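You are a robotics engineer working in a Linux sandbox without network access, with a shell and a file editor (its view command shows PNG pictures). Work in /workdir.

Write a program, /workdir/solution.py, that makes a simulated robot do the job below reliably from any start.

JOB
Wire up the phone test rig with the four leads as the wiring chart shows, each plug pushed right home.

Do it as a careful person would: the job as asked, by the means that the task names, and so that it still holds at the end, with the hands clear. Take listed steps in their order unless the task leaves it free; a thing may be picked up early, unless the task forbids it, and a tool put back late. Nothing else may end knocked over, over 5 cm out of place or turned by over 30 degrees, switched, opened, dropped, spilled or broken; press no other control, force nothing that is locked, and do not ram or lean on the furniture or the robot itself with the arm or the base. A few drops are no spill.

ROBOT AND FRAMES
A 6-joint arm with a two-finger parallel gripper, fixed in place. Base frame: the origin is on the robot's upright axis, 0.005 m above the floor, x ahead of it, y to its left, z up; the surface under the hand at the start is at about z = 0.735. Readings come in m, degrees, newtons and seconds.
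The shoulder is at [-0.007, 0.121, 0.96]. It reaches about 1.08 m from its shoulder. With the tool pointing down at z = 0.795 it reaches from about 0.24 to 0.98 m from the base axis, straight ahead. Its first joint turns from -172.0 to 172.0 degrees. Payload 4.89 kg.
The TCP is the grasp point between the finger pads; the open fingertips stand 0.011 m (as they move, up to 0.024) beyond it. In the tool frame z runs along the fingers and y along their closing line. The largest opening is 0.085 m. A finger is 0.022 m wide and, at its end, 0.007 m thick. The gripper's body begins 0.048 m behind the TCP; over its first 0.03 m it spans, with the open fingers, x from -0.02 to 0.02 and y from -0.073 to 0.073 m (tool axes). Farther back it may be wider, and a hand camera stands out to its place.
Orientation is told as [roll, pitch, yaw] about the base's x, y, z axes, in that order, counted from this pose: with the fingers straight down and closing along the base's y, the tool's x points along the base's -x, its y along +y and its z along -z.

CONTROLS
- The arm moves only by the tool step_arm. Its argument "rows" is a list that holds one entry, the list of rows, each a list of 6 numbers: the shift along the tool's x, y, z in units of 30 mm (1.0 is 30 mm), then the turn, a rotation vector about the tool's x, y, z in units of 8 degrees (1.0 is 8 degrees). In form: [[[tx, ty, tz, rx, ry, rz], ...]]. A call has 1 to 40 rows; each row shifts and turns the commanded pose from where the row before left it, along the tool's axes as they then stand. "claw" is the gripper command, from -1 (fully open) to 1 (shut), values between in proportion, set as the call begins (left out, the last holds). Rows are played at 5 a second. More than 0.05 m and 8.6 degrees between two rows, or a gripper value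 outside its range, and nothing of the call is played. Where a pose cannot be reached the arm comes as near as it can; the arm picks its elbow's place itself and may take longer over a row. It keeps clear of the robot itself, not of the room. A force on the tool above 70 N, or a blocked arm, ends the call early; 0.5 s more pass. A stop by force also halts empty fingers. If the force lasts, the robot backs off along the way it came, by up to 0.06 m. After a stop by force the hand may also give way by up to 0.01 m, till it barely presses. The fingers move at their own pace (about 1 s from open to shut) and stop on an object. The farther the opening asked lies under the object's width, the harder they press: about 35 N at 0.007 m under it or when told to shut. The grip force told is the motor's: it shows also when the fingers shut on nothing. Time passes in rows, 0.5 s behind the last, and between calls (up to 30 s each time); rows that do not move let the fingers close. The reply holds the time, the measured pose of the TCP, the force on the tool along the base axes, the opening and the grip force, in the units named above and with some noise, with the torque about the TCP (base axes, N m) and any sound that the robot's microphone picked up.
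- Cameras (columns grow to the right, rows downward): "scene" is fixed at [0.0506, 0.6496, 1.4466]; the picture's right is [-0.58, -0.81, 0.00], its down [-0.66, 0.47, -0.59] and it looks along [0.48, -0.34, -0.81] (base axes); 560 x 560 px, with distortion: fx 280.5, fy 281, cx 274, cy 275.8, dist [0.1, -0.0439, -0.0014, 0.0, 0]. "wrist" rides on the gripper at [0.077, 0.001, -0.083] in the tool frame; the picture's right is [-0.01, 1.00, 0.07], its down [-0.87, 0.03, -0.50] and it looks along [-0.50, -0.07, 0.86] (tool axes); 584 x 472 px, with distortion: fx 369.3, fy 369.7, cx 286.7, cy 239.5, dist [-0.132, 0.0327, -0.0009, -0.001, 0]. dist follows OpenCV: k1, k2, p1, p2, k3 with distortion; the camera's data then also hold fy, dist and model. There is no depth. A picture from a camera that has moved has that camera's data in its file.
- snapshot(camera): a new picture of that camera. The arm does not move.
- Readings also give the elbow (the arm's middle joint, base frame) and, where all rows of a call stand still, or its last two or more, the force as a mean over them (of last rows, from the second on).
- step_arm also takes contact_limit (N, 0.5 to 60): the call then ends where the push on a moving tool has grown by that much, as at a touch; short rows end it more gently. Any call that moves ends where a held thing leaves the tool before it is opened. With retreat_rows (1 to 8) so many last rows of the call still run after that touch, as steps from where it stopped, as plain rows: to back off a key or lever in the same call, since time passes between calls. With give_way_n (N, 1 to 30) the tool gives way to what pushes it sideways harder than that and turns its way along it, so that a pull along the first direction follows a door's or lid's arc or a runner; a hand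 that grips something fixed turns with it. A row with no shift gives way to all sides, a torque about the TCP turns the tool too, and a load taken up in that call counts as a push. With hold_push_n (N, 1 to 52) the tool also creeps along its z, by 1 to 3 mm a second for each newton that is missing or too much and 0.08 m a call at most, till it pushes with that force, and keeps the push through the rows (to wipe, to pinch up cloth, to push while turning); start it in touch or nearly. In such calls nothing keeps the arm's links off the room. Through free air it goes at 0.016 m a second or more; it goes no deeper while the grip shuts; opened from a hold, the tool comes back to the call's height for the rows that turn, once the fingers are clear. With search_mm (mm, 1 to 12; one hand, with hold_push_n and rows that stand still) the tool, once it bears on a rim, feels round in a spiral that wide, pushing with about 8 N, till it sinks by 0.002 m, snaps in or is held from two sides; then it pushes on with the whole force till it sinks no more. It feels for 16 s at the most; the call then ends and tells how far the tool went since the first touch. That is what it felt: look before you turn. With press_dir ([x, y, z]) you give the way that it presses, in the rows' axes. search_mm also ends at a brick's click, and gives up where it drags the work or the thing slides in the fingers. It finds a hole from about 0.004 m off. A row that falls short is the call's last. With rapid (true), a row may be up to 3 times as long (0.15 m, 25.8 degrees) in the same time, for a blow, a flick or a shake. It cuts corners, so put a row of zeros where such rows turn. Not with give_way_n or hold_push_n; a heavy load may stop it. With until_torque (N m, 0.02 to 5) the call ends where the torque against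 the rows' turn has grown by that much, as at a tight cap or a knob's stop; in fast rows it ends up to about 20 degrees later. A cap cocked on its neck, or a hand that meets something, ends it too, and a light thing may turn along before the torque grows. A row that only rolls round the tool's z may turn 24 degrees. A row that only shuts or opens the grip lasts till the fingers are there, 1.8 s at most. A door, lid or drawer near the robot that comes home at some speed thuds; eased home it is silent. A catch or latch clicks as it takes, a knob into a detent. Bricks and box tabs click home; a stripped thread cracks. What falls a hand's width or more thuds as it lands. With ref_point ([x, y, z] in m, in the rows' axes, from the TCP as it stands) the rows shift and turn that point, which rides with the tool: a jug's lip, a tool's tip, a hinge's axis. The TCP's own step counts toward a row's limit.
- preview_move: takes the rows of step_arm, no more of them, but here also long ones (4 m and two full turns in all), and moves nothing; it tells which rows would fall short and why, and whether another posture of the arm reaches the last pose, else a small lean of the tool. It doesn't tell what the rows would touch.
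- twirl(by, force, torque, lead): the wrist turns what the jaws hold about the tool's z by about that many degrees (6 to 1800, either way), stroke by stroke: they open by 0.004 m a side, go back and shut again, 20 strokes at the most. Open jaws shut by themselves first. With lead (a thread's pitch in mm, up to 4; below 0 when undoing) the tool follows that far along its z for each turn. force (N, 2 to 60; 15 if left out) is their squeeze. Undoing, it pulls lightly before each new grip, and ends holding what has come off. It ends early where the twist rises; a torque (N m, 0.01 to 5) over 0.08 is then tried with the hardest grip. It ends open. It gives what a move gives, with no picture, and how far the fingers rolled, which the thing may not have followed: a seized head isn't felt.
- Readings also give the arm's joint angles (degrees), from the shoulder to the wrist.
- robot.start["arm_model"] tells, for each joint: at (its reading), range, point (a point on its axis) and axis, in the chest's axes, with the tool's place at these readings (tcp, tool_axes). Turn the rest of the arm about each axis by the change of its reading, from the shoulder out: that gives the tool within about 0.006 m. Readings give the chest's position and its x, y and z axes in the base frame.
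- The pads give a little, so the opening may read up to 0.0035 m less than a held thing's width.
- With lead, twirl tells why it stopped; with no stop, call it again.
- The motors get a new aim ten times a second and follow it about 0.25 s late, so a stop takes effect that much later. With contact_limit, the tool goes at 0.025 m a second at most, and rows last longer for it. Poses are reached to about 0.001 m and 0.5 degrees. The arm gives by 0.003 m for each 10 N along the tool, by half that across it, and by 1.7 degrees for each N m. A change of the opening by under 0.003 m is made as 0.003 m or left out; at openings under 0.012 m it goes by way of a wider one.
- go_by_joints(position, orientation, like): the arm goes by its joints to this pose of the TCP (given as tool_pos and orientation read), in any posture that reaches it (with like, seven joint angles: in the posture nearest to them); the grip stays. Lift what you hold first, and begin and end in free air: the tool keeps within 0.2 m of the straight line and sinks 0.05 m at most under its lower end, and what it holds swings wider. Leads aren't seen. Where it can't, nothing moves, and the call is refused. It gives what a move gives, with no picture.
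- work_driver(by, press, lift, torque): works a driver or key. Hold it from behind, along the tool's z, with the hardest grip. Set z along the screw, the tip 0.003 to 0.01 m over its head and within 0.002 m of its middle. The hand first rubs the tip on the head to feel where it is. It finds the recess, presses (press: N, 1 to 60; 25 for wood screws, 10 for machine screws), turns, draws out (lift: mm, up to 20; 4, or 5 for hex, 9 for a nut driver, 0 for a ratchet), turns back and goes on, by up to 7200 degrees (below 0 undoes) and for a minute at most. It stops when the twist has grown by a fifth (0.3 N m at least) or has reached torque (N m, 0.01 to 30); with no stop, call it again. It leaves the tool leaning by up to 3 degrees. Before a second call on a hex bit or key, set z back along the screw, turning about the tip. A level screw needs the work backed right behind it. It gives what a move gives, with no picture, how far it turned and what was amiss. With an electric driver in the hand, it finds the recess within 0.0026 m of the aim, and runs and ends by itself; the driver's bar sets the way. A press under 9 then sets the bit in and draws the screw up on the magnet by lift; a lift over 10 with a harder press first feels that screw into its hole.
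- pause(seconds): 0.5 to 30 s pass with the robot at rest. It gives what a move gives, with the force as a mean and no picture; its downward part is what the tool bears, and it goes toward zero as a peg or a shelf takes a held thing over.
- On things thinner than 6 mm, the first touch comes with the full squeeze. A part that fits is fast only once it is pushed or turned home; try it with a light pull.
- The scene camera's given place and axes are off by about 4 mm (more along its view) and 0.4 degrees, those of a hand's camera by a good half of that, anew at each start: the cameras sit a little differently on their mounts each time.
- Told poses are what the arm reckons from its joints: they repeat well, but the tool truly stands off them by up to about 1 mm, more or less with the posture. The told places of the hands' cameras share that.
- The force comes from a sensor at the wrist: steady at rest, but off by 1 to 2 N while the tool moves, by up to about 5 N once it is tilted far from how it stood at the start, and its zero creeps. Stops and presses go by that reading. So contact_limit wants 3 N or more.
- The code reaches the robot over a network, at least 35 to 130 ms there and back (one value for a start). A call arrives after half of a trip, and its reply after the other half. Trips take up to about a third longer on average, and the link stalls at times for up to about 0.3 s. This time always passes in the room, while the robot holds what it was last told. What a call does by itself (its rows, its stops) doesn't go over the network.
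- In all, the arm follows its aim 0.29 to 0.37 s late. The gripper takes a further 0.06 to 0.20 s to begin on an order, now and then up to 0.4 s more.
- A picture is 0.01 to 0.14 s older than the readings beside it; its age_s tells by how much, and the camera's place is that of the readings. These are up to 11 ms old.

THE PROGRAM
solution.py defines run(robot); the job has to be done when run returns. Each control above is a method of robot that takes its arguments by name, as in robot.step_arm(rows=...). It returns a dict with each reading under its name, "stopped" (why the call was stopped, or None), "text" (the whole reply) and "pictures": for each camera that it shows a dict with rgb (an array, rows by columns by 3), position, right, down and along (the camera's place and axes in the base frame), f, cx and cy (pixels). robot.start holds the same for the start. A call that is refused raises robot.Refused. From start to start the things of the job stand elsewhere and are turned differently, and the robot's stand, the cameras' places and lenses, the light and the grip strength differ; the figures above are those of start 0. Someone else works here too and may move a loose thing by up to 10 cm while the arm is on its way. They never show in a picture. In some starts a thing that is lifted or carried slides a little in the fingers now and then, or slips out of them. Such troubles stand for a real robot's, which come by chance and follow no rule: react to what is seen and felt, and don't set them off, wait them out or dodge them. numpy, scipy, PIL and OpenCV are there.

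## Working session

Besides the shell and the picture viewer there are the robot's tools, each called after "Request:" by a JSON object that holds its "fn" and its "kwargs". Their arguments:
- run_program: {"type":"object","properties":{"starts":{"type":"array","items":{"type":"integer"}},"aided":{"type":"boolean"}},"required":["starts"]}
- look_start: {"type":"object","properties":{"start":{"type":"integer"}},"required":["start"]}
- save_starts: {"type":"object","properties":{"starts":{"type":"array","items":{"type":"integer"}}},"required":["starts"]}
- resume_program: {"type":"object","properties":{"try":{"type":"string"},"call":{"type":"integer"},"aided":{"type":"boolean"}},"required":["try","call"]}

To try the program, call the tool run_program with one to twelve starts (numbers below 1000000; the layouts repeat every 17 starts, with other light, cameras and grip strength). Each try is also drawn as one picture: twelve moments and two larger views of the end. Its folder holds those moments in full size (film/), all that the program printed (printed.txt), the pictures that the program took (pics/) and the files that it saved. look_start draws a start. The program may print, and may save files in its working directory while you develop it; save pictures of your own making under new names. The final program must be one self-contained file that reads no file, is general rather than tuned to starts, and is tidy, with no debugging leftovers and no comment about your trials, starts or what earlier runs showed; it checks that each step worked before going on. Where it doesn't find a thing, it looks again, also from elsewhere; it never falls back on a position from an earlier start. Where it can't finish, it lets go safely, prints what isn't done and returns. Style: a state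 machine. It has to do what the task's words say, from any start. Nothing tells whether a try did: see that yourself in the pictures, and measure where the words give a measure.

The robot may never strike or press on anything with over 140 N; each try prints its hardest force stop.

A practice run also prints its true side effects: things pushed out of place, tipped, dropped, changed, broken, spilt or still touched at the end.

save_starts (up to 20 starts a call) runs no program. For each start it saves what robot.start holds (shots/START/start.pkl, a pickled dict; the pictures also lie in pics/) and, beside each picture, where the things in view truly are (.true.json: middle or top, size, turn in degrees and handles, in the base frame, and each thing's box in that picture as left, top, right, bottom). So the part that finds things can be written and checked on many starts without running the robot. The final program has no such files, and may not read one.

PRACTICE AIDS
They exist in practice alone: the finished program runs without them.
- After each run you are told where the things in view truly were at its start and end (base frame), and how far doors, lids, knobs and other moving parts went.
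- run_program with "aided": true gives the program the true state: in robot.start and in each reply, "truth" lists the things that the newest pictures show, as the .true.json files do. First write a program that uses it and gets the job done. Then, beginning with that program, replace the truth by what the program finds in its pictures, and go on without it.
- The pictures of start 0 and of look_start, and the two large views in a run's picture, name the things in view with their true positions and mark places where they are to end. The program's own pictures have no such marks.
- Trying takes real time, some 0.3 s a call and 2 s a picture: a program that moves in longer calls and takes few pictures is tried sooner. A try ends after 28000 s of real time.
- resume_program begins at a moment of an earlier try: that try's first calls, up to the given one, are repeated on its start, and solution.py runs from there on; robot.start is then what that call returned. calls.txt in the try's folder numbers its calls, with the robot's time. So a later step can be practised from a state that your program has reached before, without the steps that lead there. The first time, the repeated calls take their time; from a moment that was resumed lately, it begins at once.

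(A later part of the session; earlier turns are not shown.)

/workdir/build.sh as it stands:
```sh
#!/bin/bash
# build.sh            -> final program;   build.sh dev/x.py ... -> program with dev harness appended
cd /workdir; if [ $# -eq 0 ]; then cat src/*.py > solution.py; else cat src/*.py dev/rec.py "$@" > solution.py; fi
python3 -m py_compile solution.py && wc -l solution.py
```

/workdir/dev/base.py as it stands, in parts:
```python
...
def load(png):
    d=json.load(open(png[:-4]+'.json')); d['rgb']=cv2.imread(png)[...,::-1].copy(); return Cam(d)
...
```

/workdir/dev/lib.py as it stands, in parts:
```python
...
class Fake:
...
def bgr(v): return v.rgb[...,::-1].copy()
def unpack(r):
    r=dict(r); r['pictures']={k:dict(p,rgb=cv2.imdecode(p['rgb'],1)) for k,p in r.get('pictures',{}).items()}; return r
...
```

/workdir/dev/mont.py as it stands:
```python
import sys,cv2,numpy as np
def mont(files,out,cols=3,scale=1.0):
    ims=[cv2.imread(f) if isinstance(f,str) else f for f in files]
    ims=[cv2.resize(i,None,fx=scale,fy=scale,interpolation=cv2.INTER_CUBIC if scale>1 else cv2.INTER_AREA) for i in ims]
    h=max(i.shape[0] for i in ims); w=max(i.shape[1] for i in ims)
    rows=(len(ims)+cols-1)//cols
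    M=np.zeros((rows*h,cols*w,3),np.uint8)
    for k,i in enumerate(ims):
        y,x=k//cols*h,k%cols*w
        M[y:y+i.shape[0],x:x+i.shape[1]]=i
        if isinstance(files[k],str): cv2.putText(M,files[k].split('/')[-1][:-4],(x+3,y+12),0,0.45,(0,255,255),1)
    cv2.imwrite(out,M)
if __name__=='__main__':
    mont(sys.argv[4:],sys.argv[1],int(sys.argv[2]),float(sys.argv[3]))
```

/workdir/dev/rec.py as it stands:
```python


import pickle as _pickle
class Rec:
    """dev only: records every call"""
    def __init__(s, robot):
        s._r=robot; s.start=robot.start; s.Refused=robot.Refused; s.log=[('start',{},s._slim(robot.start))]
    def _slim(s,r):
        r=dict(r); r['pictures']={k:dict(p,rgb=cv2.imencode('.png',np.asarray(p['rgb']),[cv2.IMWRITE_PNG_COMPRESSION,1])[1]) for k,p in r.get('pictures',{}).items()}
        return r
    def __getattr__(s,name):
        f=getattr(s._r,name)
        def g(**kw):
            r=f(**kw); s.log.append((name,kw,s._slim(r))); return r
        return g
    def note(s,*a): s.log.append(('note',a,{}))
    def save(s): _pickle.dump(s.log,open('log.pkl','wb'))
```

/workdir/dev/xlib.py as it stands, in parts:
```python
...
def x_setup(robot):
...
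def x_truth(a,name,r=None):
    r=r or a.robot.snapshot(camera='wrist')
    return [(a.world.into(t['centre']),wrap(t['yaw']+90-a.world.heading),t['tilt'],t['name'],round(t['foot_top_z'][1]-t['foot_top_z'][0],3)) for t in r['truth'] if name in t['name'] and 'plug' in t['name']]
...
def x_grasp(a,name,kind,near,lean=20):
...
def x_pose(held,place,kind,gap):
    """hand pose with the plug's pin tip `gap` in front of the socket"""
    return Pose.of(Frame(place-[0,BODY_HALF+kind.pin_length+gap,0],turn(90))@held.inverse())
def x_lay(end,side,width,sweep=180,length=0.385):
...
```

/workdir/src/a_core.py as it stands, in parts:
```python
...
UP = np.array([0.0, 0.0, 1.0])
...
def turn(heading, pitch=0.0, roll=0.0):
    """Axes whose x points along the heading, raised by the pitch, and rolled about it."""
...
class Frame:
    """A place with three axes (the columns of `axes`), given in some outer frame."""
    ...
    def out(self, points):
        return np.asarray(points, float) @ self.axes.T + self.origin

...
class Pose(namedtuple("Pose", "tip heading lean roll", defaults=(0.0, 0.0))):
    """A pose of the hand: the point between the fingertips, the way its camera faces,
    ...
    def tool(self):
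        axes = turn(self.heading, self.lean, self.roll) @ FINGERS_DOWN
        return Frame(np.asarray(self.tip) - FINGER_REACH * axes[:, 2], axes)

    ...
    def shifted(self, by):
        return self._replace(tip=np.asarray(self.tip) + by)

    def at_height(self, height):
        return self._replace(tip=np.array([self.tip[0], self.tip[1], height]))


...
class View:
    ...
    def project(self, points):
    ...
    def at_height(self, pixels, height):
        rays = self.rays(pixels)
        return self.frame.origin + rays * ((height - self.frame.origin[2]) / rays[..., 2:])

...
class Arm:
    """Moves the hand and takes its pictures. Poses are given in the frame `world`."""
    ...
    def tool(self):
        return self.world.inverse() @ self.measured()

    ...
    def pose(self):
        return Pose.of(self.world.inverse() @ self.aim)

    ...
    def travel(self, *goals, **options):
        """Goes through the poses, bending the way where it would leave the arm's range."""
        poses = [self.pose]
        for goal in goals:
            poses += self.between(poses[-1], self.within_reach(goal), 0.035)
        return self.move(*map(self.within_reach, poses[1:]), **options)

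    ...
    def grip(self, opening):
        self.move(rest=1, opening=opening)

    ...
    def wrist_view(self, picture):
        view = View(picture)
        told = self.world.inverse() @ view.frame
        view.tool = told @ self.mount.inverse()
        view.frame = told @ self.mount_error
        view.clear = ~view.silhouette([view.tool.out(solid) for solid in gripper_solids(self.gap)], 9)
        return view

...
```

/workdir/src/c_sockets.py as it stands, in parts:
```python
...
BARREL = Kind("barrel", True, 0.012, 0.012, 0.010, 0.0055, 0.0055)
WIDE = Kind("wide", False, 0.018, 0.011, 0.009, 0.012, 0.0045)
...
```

```bash
cd /workdir && cut -c1-190 runs/008_start3/printed.txt | sed -e 's/  */ /g' | head -100; grep -n -i 'force' runs/008_start3/calls.txt | head
```

```text
{'SUPPLY OUT': array([0.0003, 0. , 0.04 ]), 'HUB IN': array([0.0691, 0.0001, 0.04 ]), 'HUB SLOW': array([0.1071, 0.0001, 0.04 ]), 'HUB FAST': array([ 0.145 , -0.0001, 0.0401]), 'METER
PLUG black barrel [-0.196 0.0065 0.0078] 107.02636739136938 90 0.012
table t 30.8 tip [-195.2 3.9 5.6] [107.2 19.8 -0. ] F [-0. -0.3 0.2] T [0.06 0.01 0.01] 0.0264 0.0 stopped in row 11: the force on the tool changed by as much 
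shut t 33.1 tip [-194.9 4. 6.6] [106.7 20.3 -0. ] F [ 0.6 -0.2 -0.9] T [0.07 0.12 0.05] 0.0121 23.1 
laid t 57.0 tip [ 0.6 -45.5 40. ] [89.8 20.3 0.1] F [ 0.3 -0.7 -0.6] T [0.08 0.05 0.03] 0.0121 22.1 
 touch t 61.1 tip [-0.7 4.6 0.2] [89.6 20.3 0.3] F [-0. 0.9 -1.7] T [0.16 0.12 0.09] 0.0121 22.8 stopped in row 12: the force on the tool changed by as much 
 push t 62.4 tip [-0.6 4.5 0.1] [90. 20.4 -0.1] F [-2.2 -1.3 -0.5] T [0.14 0.11 0.13] 0.0121 22.7 
 push t 63.7 tip [-0.7 4.5 0.2] [89.9 20.3 -0.1] F [-1.5 -4.2 0.3] T [0.1 0.11 0.1 ] 0.0121 22.7 
 push t 65.0 tip [-0.8 5.7 0.2] [89.9 20.3 -0.1] F [-2. -4.9 0.2] T [0.13 0.13 0.12] 0.0121 22.8 
 push t 66.4 tip [-0.8 6.7 0. ] [89.9 20.3 -0.1] F [-0.8 -4.5 0.2] T [0.07 0.13 0.12] 0.0121 22.6 
 push t 67.8 tip [-0.7 7.9 0.1] [89.9 20.3 -0.1] F [-1.4 -4.4 0.1] T [0.06 0.2 0.12] 0.0121 22.3 snap 
 push t 69.1 tip [-0.9 8.5 0. ] [89.9 20.3 -0.1] F [-0.7 -4.3 0.4] T [0.11 0.16 0.14] 0.0121 22.5 
 push t 70.5 tip [-0.9 9. 0.1] [89.9 20.2 -0.2] F [-0.3 -6.3 0.9] T [0.13 0.13 0.12] 0.0121 22.8 
 push t 71.8 tip [-0.9 9. 0.1] [89.9 20. -0.1] F [-1.9 -8.4 1.4] T [0.05 0.21 0.15] 0.0121 22.8 
 push t 73.1 tip [-0.9 8.9 0.2] [89.9 19.9 -0.1] F [ -1.3 -11.2 1.9] T [0.03 0.15 0.11] 0.0121 22.7 
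 push t 74.4 tip [-0.9 8.9 0.1] [89.9 19.7 -0.2] F [ -0.3 -14.1 2.5] T [-0.03 0.14 0.09] 0.0121 22.4 
 push t 75.7 tip [-0.7 9.2 0.2] [89.9 19.6 -0.1] F [ -1.1 -17.7 3. ] T [-0.07 0.14 0.09] 0.0121 22.1 
 push t 77.0 tip [-0.7 9.1 0.2] [89.9 19.4 -0.2] F [ -0.4 -20.3 3.4] T [-0.13 0.16 0.11] 0.0121 23.1 
 push t 78.3 tip [-0.7 9.1 0.2] [89.9 19.4 -0.2] F [ -0.2 -20.5 3.6] T [-0.15 0.12 0.1 ] 0.0121 22.2 
 push t 79.7 tip [-0.7 9.2 0.2] [89.9 19.2 -0.1] F [ -1.2 -23.9 4.4] T [-0.23 0.14 0.1 ] 0.0121 23.3 
[(array([ 0.0618, -0.0869, 0.0079]), -3.973632608630652, 90, 'black barrel plug', 0.013), (array([-0.0009, -0.0128, 0.0419]), 90.02636739136938, 90, 'black barrel plug', 0.012)]
 relax t 81.0 tip [-0.7 9.2 -0.1] [89.9 20.5 -0.1] F [-2. -0.2 -2. ] T [0.12 0.03 0.06] 0.0121 22.6 
 open t 82.2 tip [-0.2 8.6 0.4] [89.9 20.5 -0.1] F [ 0.1 -0.6 -1.2] T [0.18 0.07 0.04] 0.0189 0.0 
[(array([ 0.0618, -0.0869, 0.0079]), -3.973632608630652, 90, 'black barrel plug', 0.013), (array([-0.0002, -0.0136, 0.0419]), 90.02636739136938, 91, 'black barrel plug', 0.013)]
PLUG black barrel [ 0.0618 -0.0869 0.0079] -3.973632608630652 90 0.013
table t 95.7 tip [ 58.8 -87.2 5.5] [-4. 19.9 -0.2] F [ 0.3 -0.4 1.5] T [0.01 0.05 0.02] 0.0264 0.1 stopped in row 10: the force on the tool changed by as much 
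shut t 98.0 tip [ 58.6 -86.6 7.2] [-4. 20.4 0. ] F [ 0.1 -0.1 0.5] T [-0.01 -0.01 -0. ] 0.0121 22.6 
 touch t 107.1 tip [-0.4 5. -0.1] [90.1 20.5 -0.2] F [ 0.8 0.3 -1.5] T [0.21 0.19 0.08] 0.0116 22.9 stopped in row 12: the force on the tool changed by as much 
 push t 108.4 tip [-0.4 5. -0.1] [90.1 20.5 -0.2] F [ 1.1 -0.8 -0.7] T [0.19 0.18 0.07] 0.0116 22.9 
 push t 109.7 tip [-0.3 5. -0. ] [90.1 20.3 -0.2] F [ 0.1 -4.9 -0. ] T [0.15 0.18 0.11] 0.0116 22.3 
 push t 111.0 tip [-0.3 5.5 0.1] [90.1 20.2 -0.2] F [ 0.8 -6.4 -0.1] T [0.07 0.22 0.09] 0.0116 22.4 
 push t 112.3 tip [-0.5 6.7 0.3] [90. 20.2 -0.2] F [ 1.1 -6.2 -0.1] T [-0.02 0.11 0.02] 0.0116 22.8 
 push t 113.7 tip [-0.4 7.3 0.3] [90.1 20.2 -0.2] F [ 0.6 -6.1 -0.1] T [0.01 0.09 0.04] 0.0116 22.8 
 push t 115.0 tip [-0.6 8.5 0.3] [90. 20.2 -0.2] F [ 0.9 -6.4 0.3] T [0.03 0.09 0.02] 0.0116 22.6 snap 
 push t 116.3 tip [-0.5 8.7 0.2] [90.1 20.2 -0.2] F [ 0.4 -6.5 0.5] T [0.07 0.06 0.03] 0.0116 22.9 
 push t 117.8 tip [-0.3 9.7 0.1] [90. 20.2 -0.2] F [ 1.1 -5.8 1.4] T [-0.03 0.05 -0. ] 0.0116 22.6 
 push t 119.1 tip [-0.2 9.7 0. ] [90. 20.1 -0.3] F [ 1.4 -8.9 2. ] T [-0.1 0.08 -0. ] 0.0116 23.4 
 push t 120.4 tip [-0.3 9.7 -0.1] [90.1 19.9 -0.2] F [ 0.3 -12.6 2.4] T [-0.16 0.12 0.03] 0.0116 22.3 
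 push t 121.7 tip [-0.3 9.7 -0.3] [90. 19.7 -0.2] F [ 1. -15.9 2.6] T [-0.19 0.08 -0.03] 0.0121 23.0 
 push t 123.0 tip [-0.3 9.7 -0.3] [90. 19.5 -0.3] F [ 2.2 -19. 3.5] T [-0.25 0.05 -0.01] 0.0121 23.0 
 push t 124.3 tip [-0.4 9.8 -0.4] [90. 19.3 -0.2] F [ 1. -22.4 4.2] T [-0.37 0.07 -0. ] 0.0121 22.5 
 push t 125.7 tip [-0.3 9.8 -0.4] [90. 19.2 -0.2] F [ 1.2 -22.6 4.3] T [-0.39 0.03 -0.01] 0.0121 22.6 
[(array([ 0.0685, -0.0136, 0.0419]), 90.02636739136938, 90, 'black barrel plug', 0.013), (array([-0.0002, -0.0136, 0.0419]), 90.02636739136938, 91, 'black barrel plug', 0.012)]
 relax t 127.0 tip [-0.5 9.8 -0.7] [90.1 20.6 -0.2] F [ 0.4 0.5 -1.3] T [0.05 0.21 0.13] 0.0121 22.7 
 open t 128.2 tip [-0.1 8.9 -0.6] [90.1 20.6 -0.2] F [ 0.6 0.3 -0.8] T [0.04 0.12 0.05] 0.0189 0.0 
[(array([ 0.0685, -0.0136, 0.0419]), 90.02636739136938, 91, 'black barrel plug', 0.014), (array([-0.0002, -0.0136, 0.0419]), 90.02636739136938, 91, 'black barrel plug', 0.012)]
PLUG orange wide [-0.1673 0.0827 0.0078] 93.02636739136938 90 0.011
table t 139.8 tip [-167.3 79.7 5. ] [93.2 20. -0. ] F [-0.3 0.6 -0.3] T [ 0.03 -0.02 0.01] 0.032 0.0 stopped in row 12: the force on the tool changed by as much 
shut t 142.5 tip [-167. 79.9 5.9] [92.7 20. -0.1] F [ 0.4 0.5 -0.7] T [-0.06 0.07 0.04] 0.018 22.7 
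laid t 166.7 tip [145.3 -44.3 40.7] [90. 20. 0.1] F [ 0.3 -0.9 -1. ] T [0.14 0.04 0.04] 0.018 22.8 
 touch t 170.1 tip [-0.1 0.6 -2. ] [89.5 19.9 0.1] F [ 0.7 0.6 -3.9] T [-0.03 0.07 0.04] 0.018 22.9 stopped in row 8: the force on the tool changed by as much a 
 push t 171.4 tip [-0.3 1.2 -1.7] [89.5 19.6 -0. ] F [ 1.2 -1.4 -6.3] T [-0.18 0.09 0.03] 0.018 22.8 
 push t 172.7 tip [ 0.1 2.3 -1.5] [89.5 19.6 0.1] F [ 0. -2.8 -6.9] T [-0.13 0.13 0.07] 0.018 22.3 
 push t 174.0 tip [-0.1 2.7 -1.6] [89.5 19.5 0.1] F [ 0.7 -3.4 -7.1] T [-0.2 0.06 0.02] 0.018 22.3 
 push t 175.3 tip [-0.4 2.8 -1.7] [89.6 19.5 0.1] F [-0.9 -4.2 -6.8] T [-0.23 0.1 0.08] 0.018 23.1 
 push t 176.7 tip [-0.5 3.4 -1.6] [89.5 19.4 0.1] F [-0.4 -6.5 -6. ] T [-0.34 0.03 0.03] 0.018 22.7 
 push t 178.0 tip [-0.2 3.7 -1.5] [89.5 19.3 -0. ] F [-0.3 -7.4 -5.9] T [-0.31 0.02 0.02] 0.018 22.4 
 push t 179.3 tip [-0.3 4.3 -1.4] [89.4 19.2 -0. ] F [ 0.3 -9.4 -5.4] T [-0.33 -0.04 -0.02] 0.018 22.8 
 push t 180.6 tip [-0.4 4.4 -1.3] [89.5 19.1 0.1] F [ -1.5 -11. -5. ] T [-0.4 -0.01 0.02] 0.018 22.6 
 push t 181.9 tip [-0.5 5. -1.1] [89.5 19. -0. ] F [ -0.7 -13.3 -4.6] T [-0.36 0.03 0.03] 0.018 22.9 
 push t 183.2 tip [-0.5 5. -1.1] [89.5 19. -0. ] F [ -0.6 -15.8 -2.4] T [-0.35 0.01 0.02] 0.018 22.8 
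 push t 184.6 tip [-0.1 6.5 -1.1] [89.5 19.1 -0.1] F [ -0.3 -15.7 -2.4] T [-0.25 -0.02 0.02] 0.018 22.4 
 push t 185.9 tip [-0.2 6.7 -1.1] [89.5 18.9 -0.1] F [ -0.3 -18. -2.2] T [-0.23 -0.04 -0.02] 0.018 22.9 
 push t 187.2 tip [-0.2 6.9 -1.1] [89.6 18.8 -0.1] F [ -1.8 -20.2 -1.8] T [-0.3 -0.11 0.06] 0.018 23.0 
 push t 188.5 tip [-0.3 7.3 -0.9] [89.6 18.7 -0.2] F [ -1.5 -22.4 -1.4] T [-0.37 -0.12 0.04] 0.018 22.8 
[(array([ 0.1441, -0.0154, 0.0409]), 90.02636739136938, 95, 'orange wide plug', 0.015)]
 relax t 189.9 tip [-0.2 7.4 -1.1] [90.1 19.4 -0.2] F [-0.9 -0.1 -7.7] T [-0.18 -0.22 0.03] 0.018 23.0 
 open t 191.8 tip [-0.2 7.3 -0.9] [90.2 19.3 -0.2] F [ 0.5 -0.5 -1.1] T [0.06 0.1 0.05] 0.0252 0.1 
[(array([ 0.1441, -0.0154, 0.0409]), 90.02636739136938, 93, 'orange wide plug', 0.013)]
PLUG orange slim [ 0.2728 -0.0958 0.0069] 47.02636739136935 90 0.009
table t 204.2 tip [271.3 -98.1 5.5] [46.9 20. -0. ] F [-0.1 -0.1 0.2] T [-0.01 -0.05 0.01] 0.0275 0.1 stopped in row 12: the force on the tool changed by as much 
shut t 206.5 tip [271.1 -97.2 6.3] [46.9 20. -0. ] F [ 0.6 -0.7 0.2] T [0.09 0.05 0.04] 0.0139 22.7 
 touch t 214.0 tip [ 0. -1.6 0.2] [90.2 19.9 -0.3] F [-0.4 -0.2 -0.5] T [ 0.09 -0.05 0.01] 0.0139 22.9 stopped in row 5: the force on the tool changed by as much a 
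 push t 215.3 tip [-0. -0.6 0.3] [90.1 19.9 -0.3] F [ 0.8 -0.7 -0.8] T [0.04 0.05 0.02] 0.0139 22.8 
 push t 216.6 tip [-0.4 0.1 0.4] [90.1 19.9 -0.3] F [ 1.2 -0.9 -1.1] T [0.01 0.08 0.02] 0.0139 22.9 
 push t 218.0 tip [-0.1 0.9 0.4] [90.2 19.8 -0.2] F [-0.2 -1.9 -0.9] T [-0.01 0.11 0.1 ] 0.0139 22.7 
 push t 219.3 tip [-0.1 1.2 0.5] [90.1 19.8 -0.3] F [ 0.7 -2.7 -1.1] T [-0.03 0.05 0.04] 0.0139 22.3 
 push t 220.6 tip [-0.1 2.4 0.2] [90.1 19.9 -0.1] F [ 0.4 -4.7 -1.7] T [0.03 0.06 0.05] 0.0139 22.5 
 push t 221.9 tip [-0.2 3.3 0.2] [90.1 19.9 -0. ] F [-0.3 -5.6 -1.2] T [0.04 0.09 0.07] 0.0139 22.9 
 push t 223.2 tip [0. 4.3 0.2] [90.1 19.9 -0. ] F [-0.3 -5.5 -0.8] T [-0. 0.06 0.06] 0.0139 22.9 
 push t 224.5 tip [0. 4.3 0.2] [90.1 19.9 -0. ] F [-0.3 -5.4 -0.6] T [0.02 0.06 0.08] 0.0139 23.0 
 push t 225.8 tip [-0. 5.9 0.2] [90.1 19.9 -0. ] F [-0.3 -5.4 -0.5] T [0. 0.07 0.07] 0.0139 22.8 snap 
 push t 227.2 tip [-0. 6.1 0.2] [90.2 19.9 -0. ] F [-0.2 -7.2 -0.3] T [-0. 0.06 0.1 ] 0.0139 22.7 
 push t 228.5 tip [-0. 6.1 0.2] [90.2 19.8 -0. ] F [-0.2 -8.3 -0.2] T [0. 0.08 0.11] 0.0139 23.2 
 push t 229.8 tip [0. 6.2 0.3] [90.2 19.7 -0.1] F [ 0.7 -11.3 0.3] T [-0.06 0.07 0.12] 0.0139 22.8 
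 push t 231.1 tip [-0. 6.2 0.3] [90.1 19.6 -0. ] F [ -0.6 -15.3 1. ] T [-0.07 0.07 0.1 ] 0.0139 22.8 
 push t 232.4 tip [-0. 6.1 0.3] [90.1 19.4 -0. ] F [ 0.2 -18.2 1.5] T [-0.14 0.09 0.11] 0.0139 22.5 
[(array([ 0.1959, -0.0145, 0.0429]), 90.02636739136938, 89, 'orange slim plug', 0.009)]
 relax t 233.8 tip [0. 6.2 0. ] [90.1 20.2 -0. ] F [-0.9 -0. -1.6] T [0.11 0.04 0.05] 0.0139 22.3 
 open t 235.6 tip [0.2 5.3 0.1] [89.6 20.2 -0. ] F [ 0.4 0. -0.9] T [0.06 0.04 0.03] 0.0207 0.1 
[(array([ 0.1959, -0.0145, 0.0419]), 90.02636739136938, 90, 'orange slim plug', 0.009)]
PLUG white wide [0.5 0.0891 0.0079] 98.02636739136938 90 0.011
table t 247.1 tip [496.2 116.2 64.5] [91.9 17. 2.4] F [ 0.3 1.5 -0.5] T [-0.04 0.06 -0.06] 0.0668 0.1 stopped in row 4: the force on the tool changed by as much a 
shut t 250.0 tip [496.7 114.5 70.9] [91.2 17.5 0.8] F [-1.5 3.7 1.4] T [-0.14 0.05 -0.2 ] 0.0 13.8 
laid t 273.9 tip [248.8 -26.1 103. ] [92.4 18.6 -0.3] F [ 0.4 -0.6 -0.6] T [0.11 0.03 0.03] 0.0 13.6 
 touch t 276.3 tip [ 3.6 -13.1 -2.1] [85.3 18.5 0.8] F [ 0.3 -1.7 -1. ] T [0.14 0.02 0.03] 0.0 13.3 stopped in row 3: the force on the tool changed by as much a 
 push t 277.6 tip [ 3.6 -13.2 -2.1] [85.2 18.4 0.8] F [ 1.2 -3.6 -0.5] T [ 0.07 -0.05 0. ] 0.0 13.6 
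 push t 278.9 tip [ 3.6 -13.1 -2. ] [85.3 18.2 0.8] F [-0. -7.6 0.2] T [-0. 0.06 0.07] 0.0 13.8 
 push t 280.2 tip [ 3.6 -13. -2.1] [85.3 18.1 0.8] F [ 0.5 -11.1 0.4] T [-0.01 0.04 0.05] 0.0 13.9 
 push t 281.6 tip [ 3.6 -13.1 -2. ] [85.3 17.9 0.8] F [ 1.1 -13.3 0.5] T [-0.12 0.03 0.05] 0.0 13.7 
```

View /workdir/runs/008_start3/film.png

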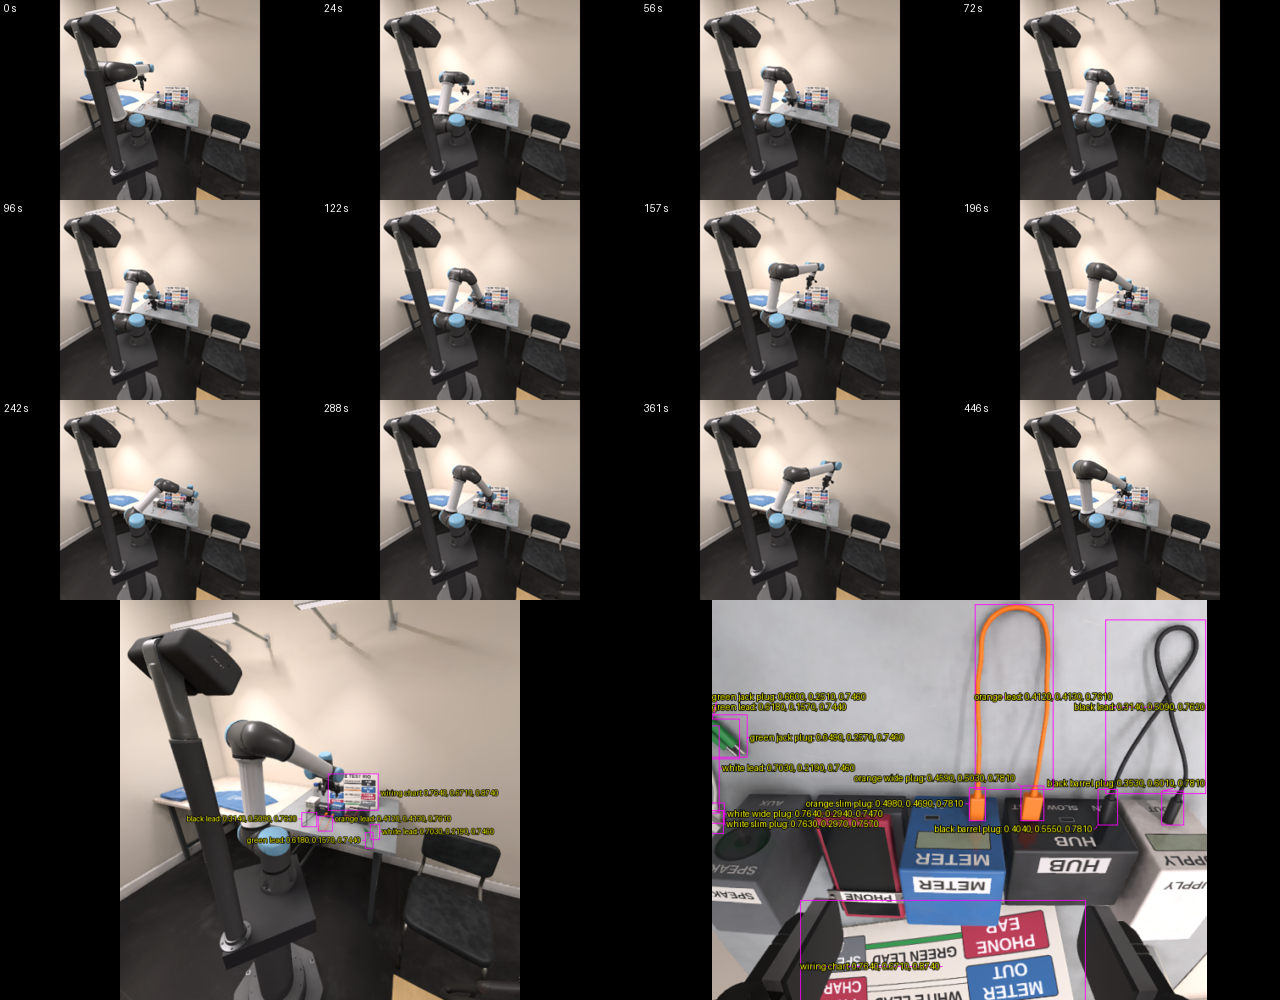

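```bash
cd /workdir && cat >> dev/lib.py <<'EOF'
def replay2(fn):
    """views with the notes applied as they come; each view has .truth, .call, .gap"""
    log=pickle.load(open(fn,'rb')); a=Arm(Fake(unpack(log[0][2]))); V=[]; c=0
    for n,kw,r in log:
        if n=='note' and kw[0]=='rig': a.world=Frame(kw[1],kw[2])
        if n=='note' and kw[0]=='mount': a.mount_error=Frame(kw[1],kw[2])
    tag=None
    for n,kw,r in log:
        if n=='note': tag=kw
        if n not in('note','start'): c+=1
        if 'tool_pos' in r: a.reply=r
        if n=='snapshot' and kw['camera']=='wrist':
            v=a.wrist_view(unpack(r)['pictures']['wrist']); v.gap=a.gap; v.call=c; v.truth=r.get('truth',[]); v.tag=tag; v.t=a.reply['t']; V.append(v)
    return a,V
def crop(v,p,half=80,k=2):
    c=v.project(p); im=cv2.getRectSubPix(bgr(v),(2*half,2*half),tuple(map(float,np.rint(c)+0.5)))
    im=cv2.resize(im,None,fx=k,fy=k,interpolation=cv2.INTER_CUBIC); cv2.putText(im,str(getattr(v,'call','')),(3,14),0,0.5,(0,255,255)); return im
np.set_printoptions(linewidth=200,suppress=True,precision=4)
EOF
cat > dev/t0.py <<'EOF'
from lib import *
a,V=replay2('runs/008_start3/log.pkl')
ims=[crop(v,v.tool.out([0,0,.024]),75,3) for v in V if 130<v.t<236 and v.gap<0.04]
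mont(ims,'v/a.png',4)
EOF
python3 dev/t0.py
```

```text
(no output)
```

View /workdir/v/a.png

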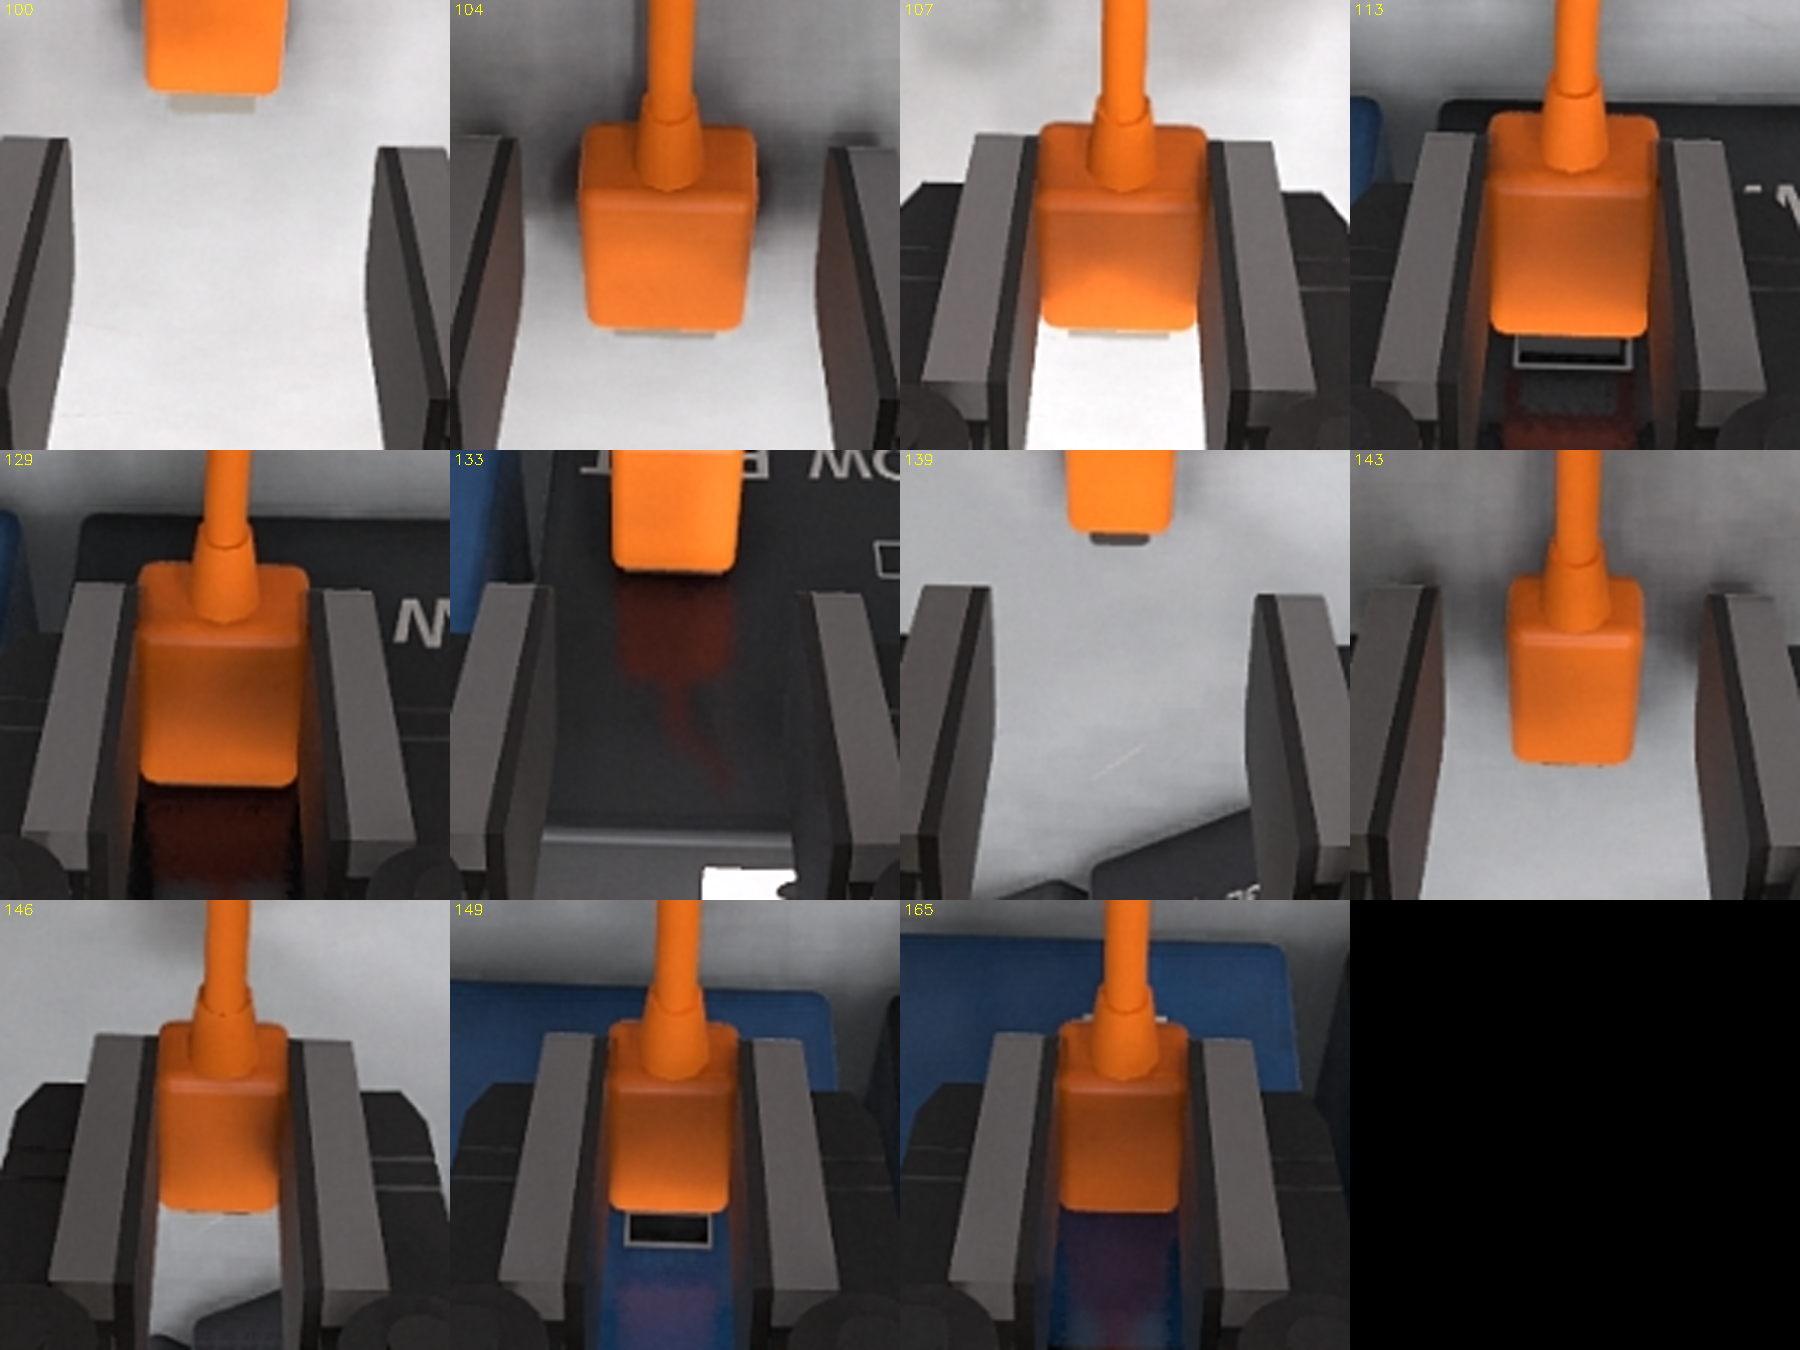

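```bash
cd /workdir
cat > dev/t0.py <<'EOF'
from lib import *
a,V=replay2('runs/008_start3/log.pkl')
ims=[]
for v in V:
    if 56<v.t<93 or 166<v.t<202:
        im=bgr(v); cv2.putText(im,str(v.call),(3,14),0,0.5,(0,255,255)); ims.append(im)
print(len(ims))
mont([ims[i] for i in (0,4,5,7,11,12)],'v/a.png',3,0.8)
EOF
python3 dev/t0.py
```

```text
12Traceback (most recent call last):
  File "/workdir/dev/t0.py", line 8, in <module>
    mont([ims[i] for i in (0,4,5,7,11,12)],'v/a.png',3,0.8)
          ~~~^^^
IndexError: list index out of range
```

View /workdir/v/a.png

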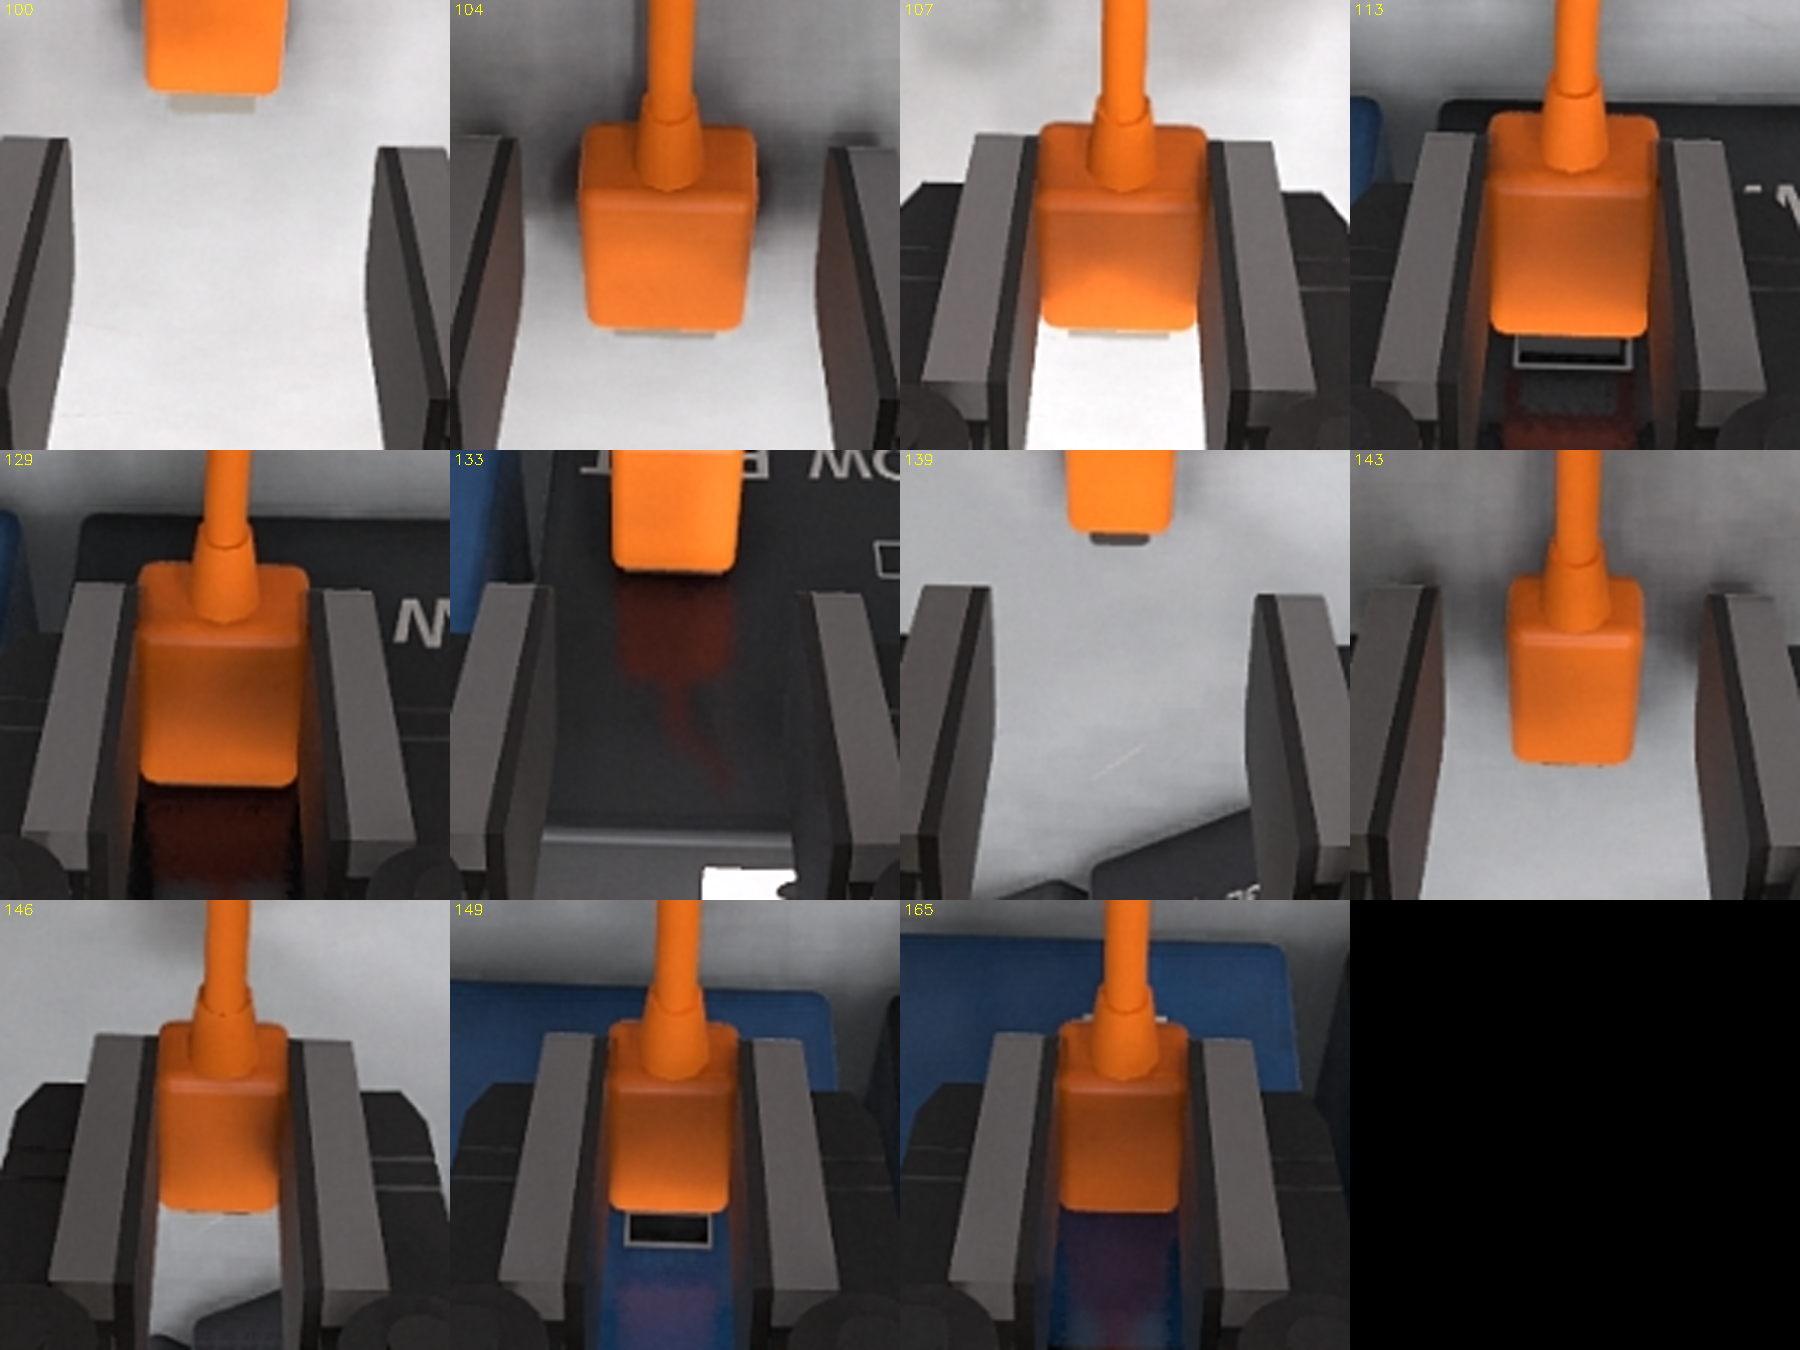

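```bash
cd /workdir && sed -i 's/(0,4,5,7,11,12)/(0,3,4,6,9,10)/' dev/t0.py && python3 dev/t0.py
```

```text
12
```

View /workdir/v/a.png

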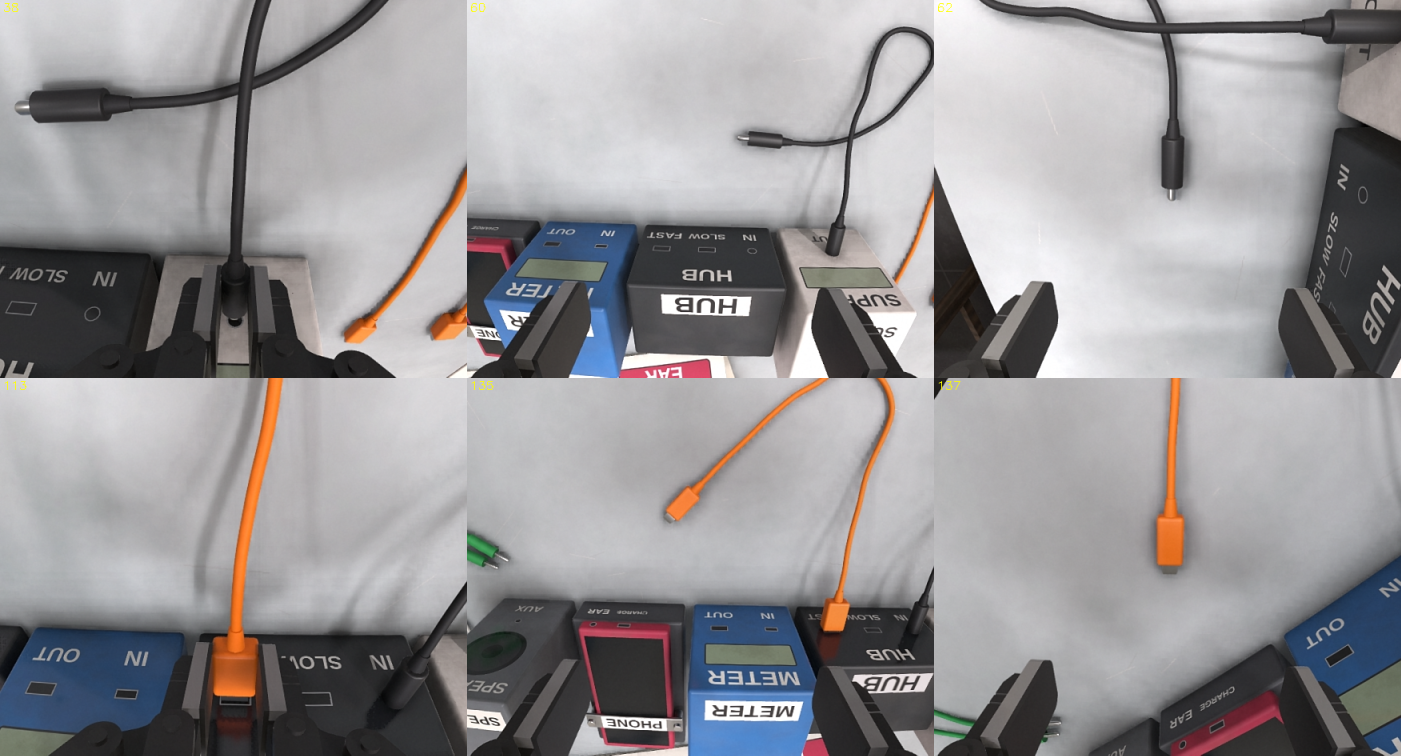

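```bash
cd /workdir && cat > dev/x2.py <<'EOF'
def run(robot):
    robot=Rec(robot)
    try: go(robot)
    finally: robot.save()
    print('\n'*25)
def go(robot):
    a,S=x_setup(robot)
    for col,k,near in (('black',BARREL,(-.2,0)),('orange',WIDE,(-.12,.0))):
        held=x_grasp(a,col+' '+k.name,k,np.array(near))
        if a.gap<.005: a.travel(a.pose.at_height(.3)); continue
        place=np.array([.2,0,.04])
        for side,width,sweep in ((1,.09,180),(-1,.09,180),(1,.14,180),(-1,.14,180),(1,.14,135),(-1,.14,135),(1,.08,135),(-1,.08,135),(1,.1,90),(-1,.1,90)):
            path=x_lay(x_pose(held,place,k,0.02),side,width,sweep)
            a.travel(a.pose.at_height(.43),step=.025); a.travel(path[0].at_height(.43),path[0].shifted(.01*UP),rest=8)
            r=robot.snapshot(camera='wrist'); h=min(x_truth(a,col,r),key=lambda t:t[0][2])
            a.travel(*path)
            ts=x_truth(a,col)+x_truth(a,col,robot.snapshot(camera='scene'))
            t=min(ts,key=lambda t:t[0][2])
            print('LAY',col,side,width,sweep,'hang',((h[0]-path[0].tip)@turn(path[0].heading)*1000).round(),h[2],'end',((t[0]-[.2,0,0])*1000).round(),round(t[1]),t[2],t[4])
        a.travel(a.pose.at_height(.43),step=.025)
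        a.travel(Pose(np.array([.38,-.14,.43]),0,20),Pose(np.array([.3,-.14,.36]),0,20),Pose(np.array([.55,-.19,.02]),0,20)); a.grip(.03); a.travel(a.pose.at_height(.3))
EOF
./build.sh dev/xlib.py dev/x2.py
```

```text
725 solution.py
```

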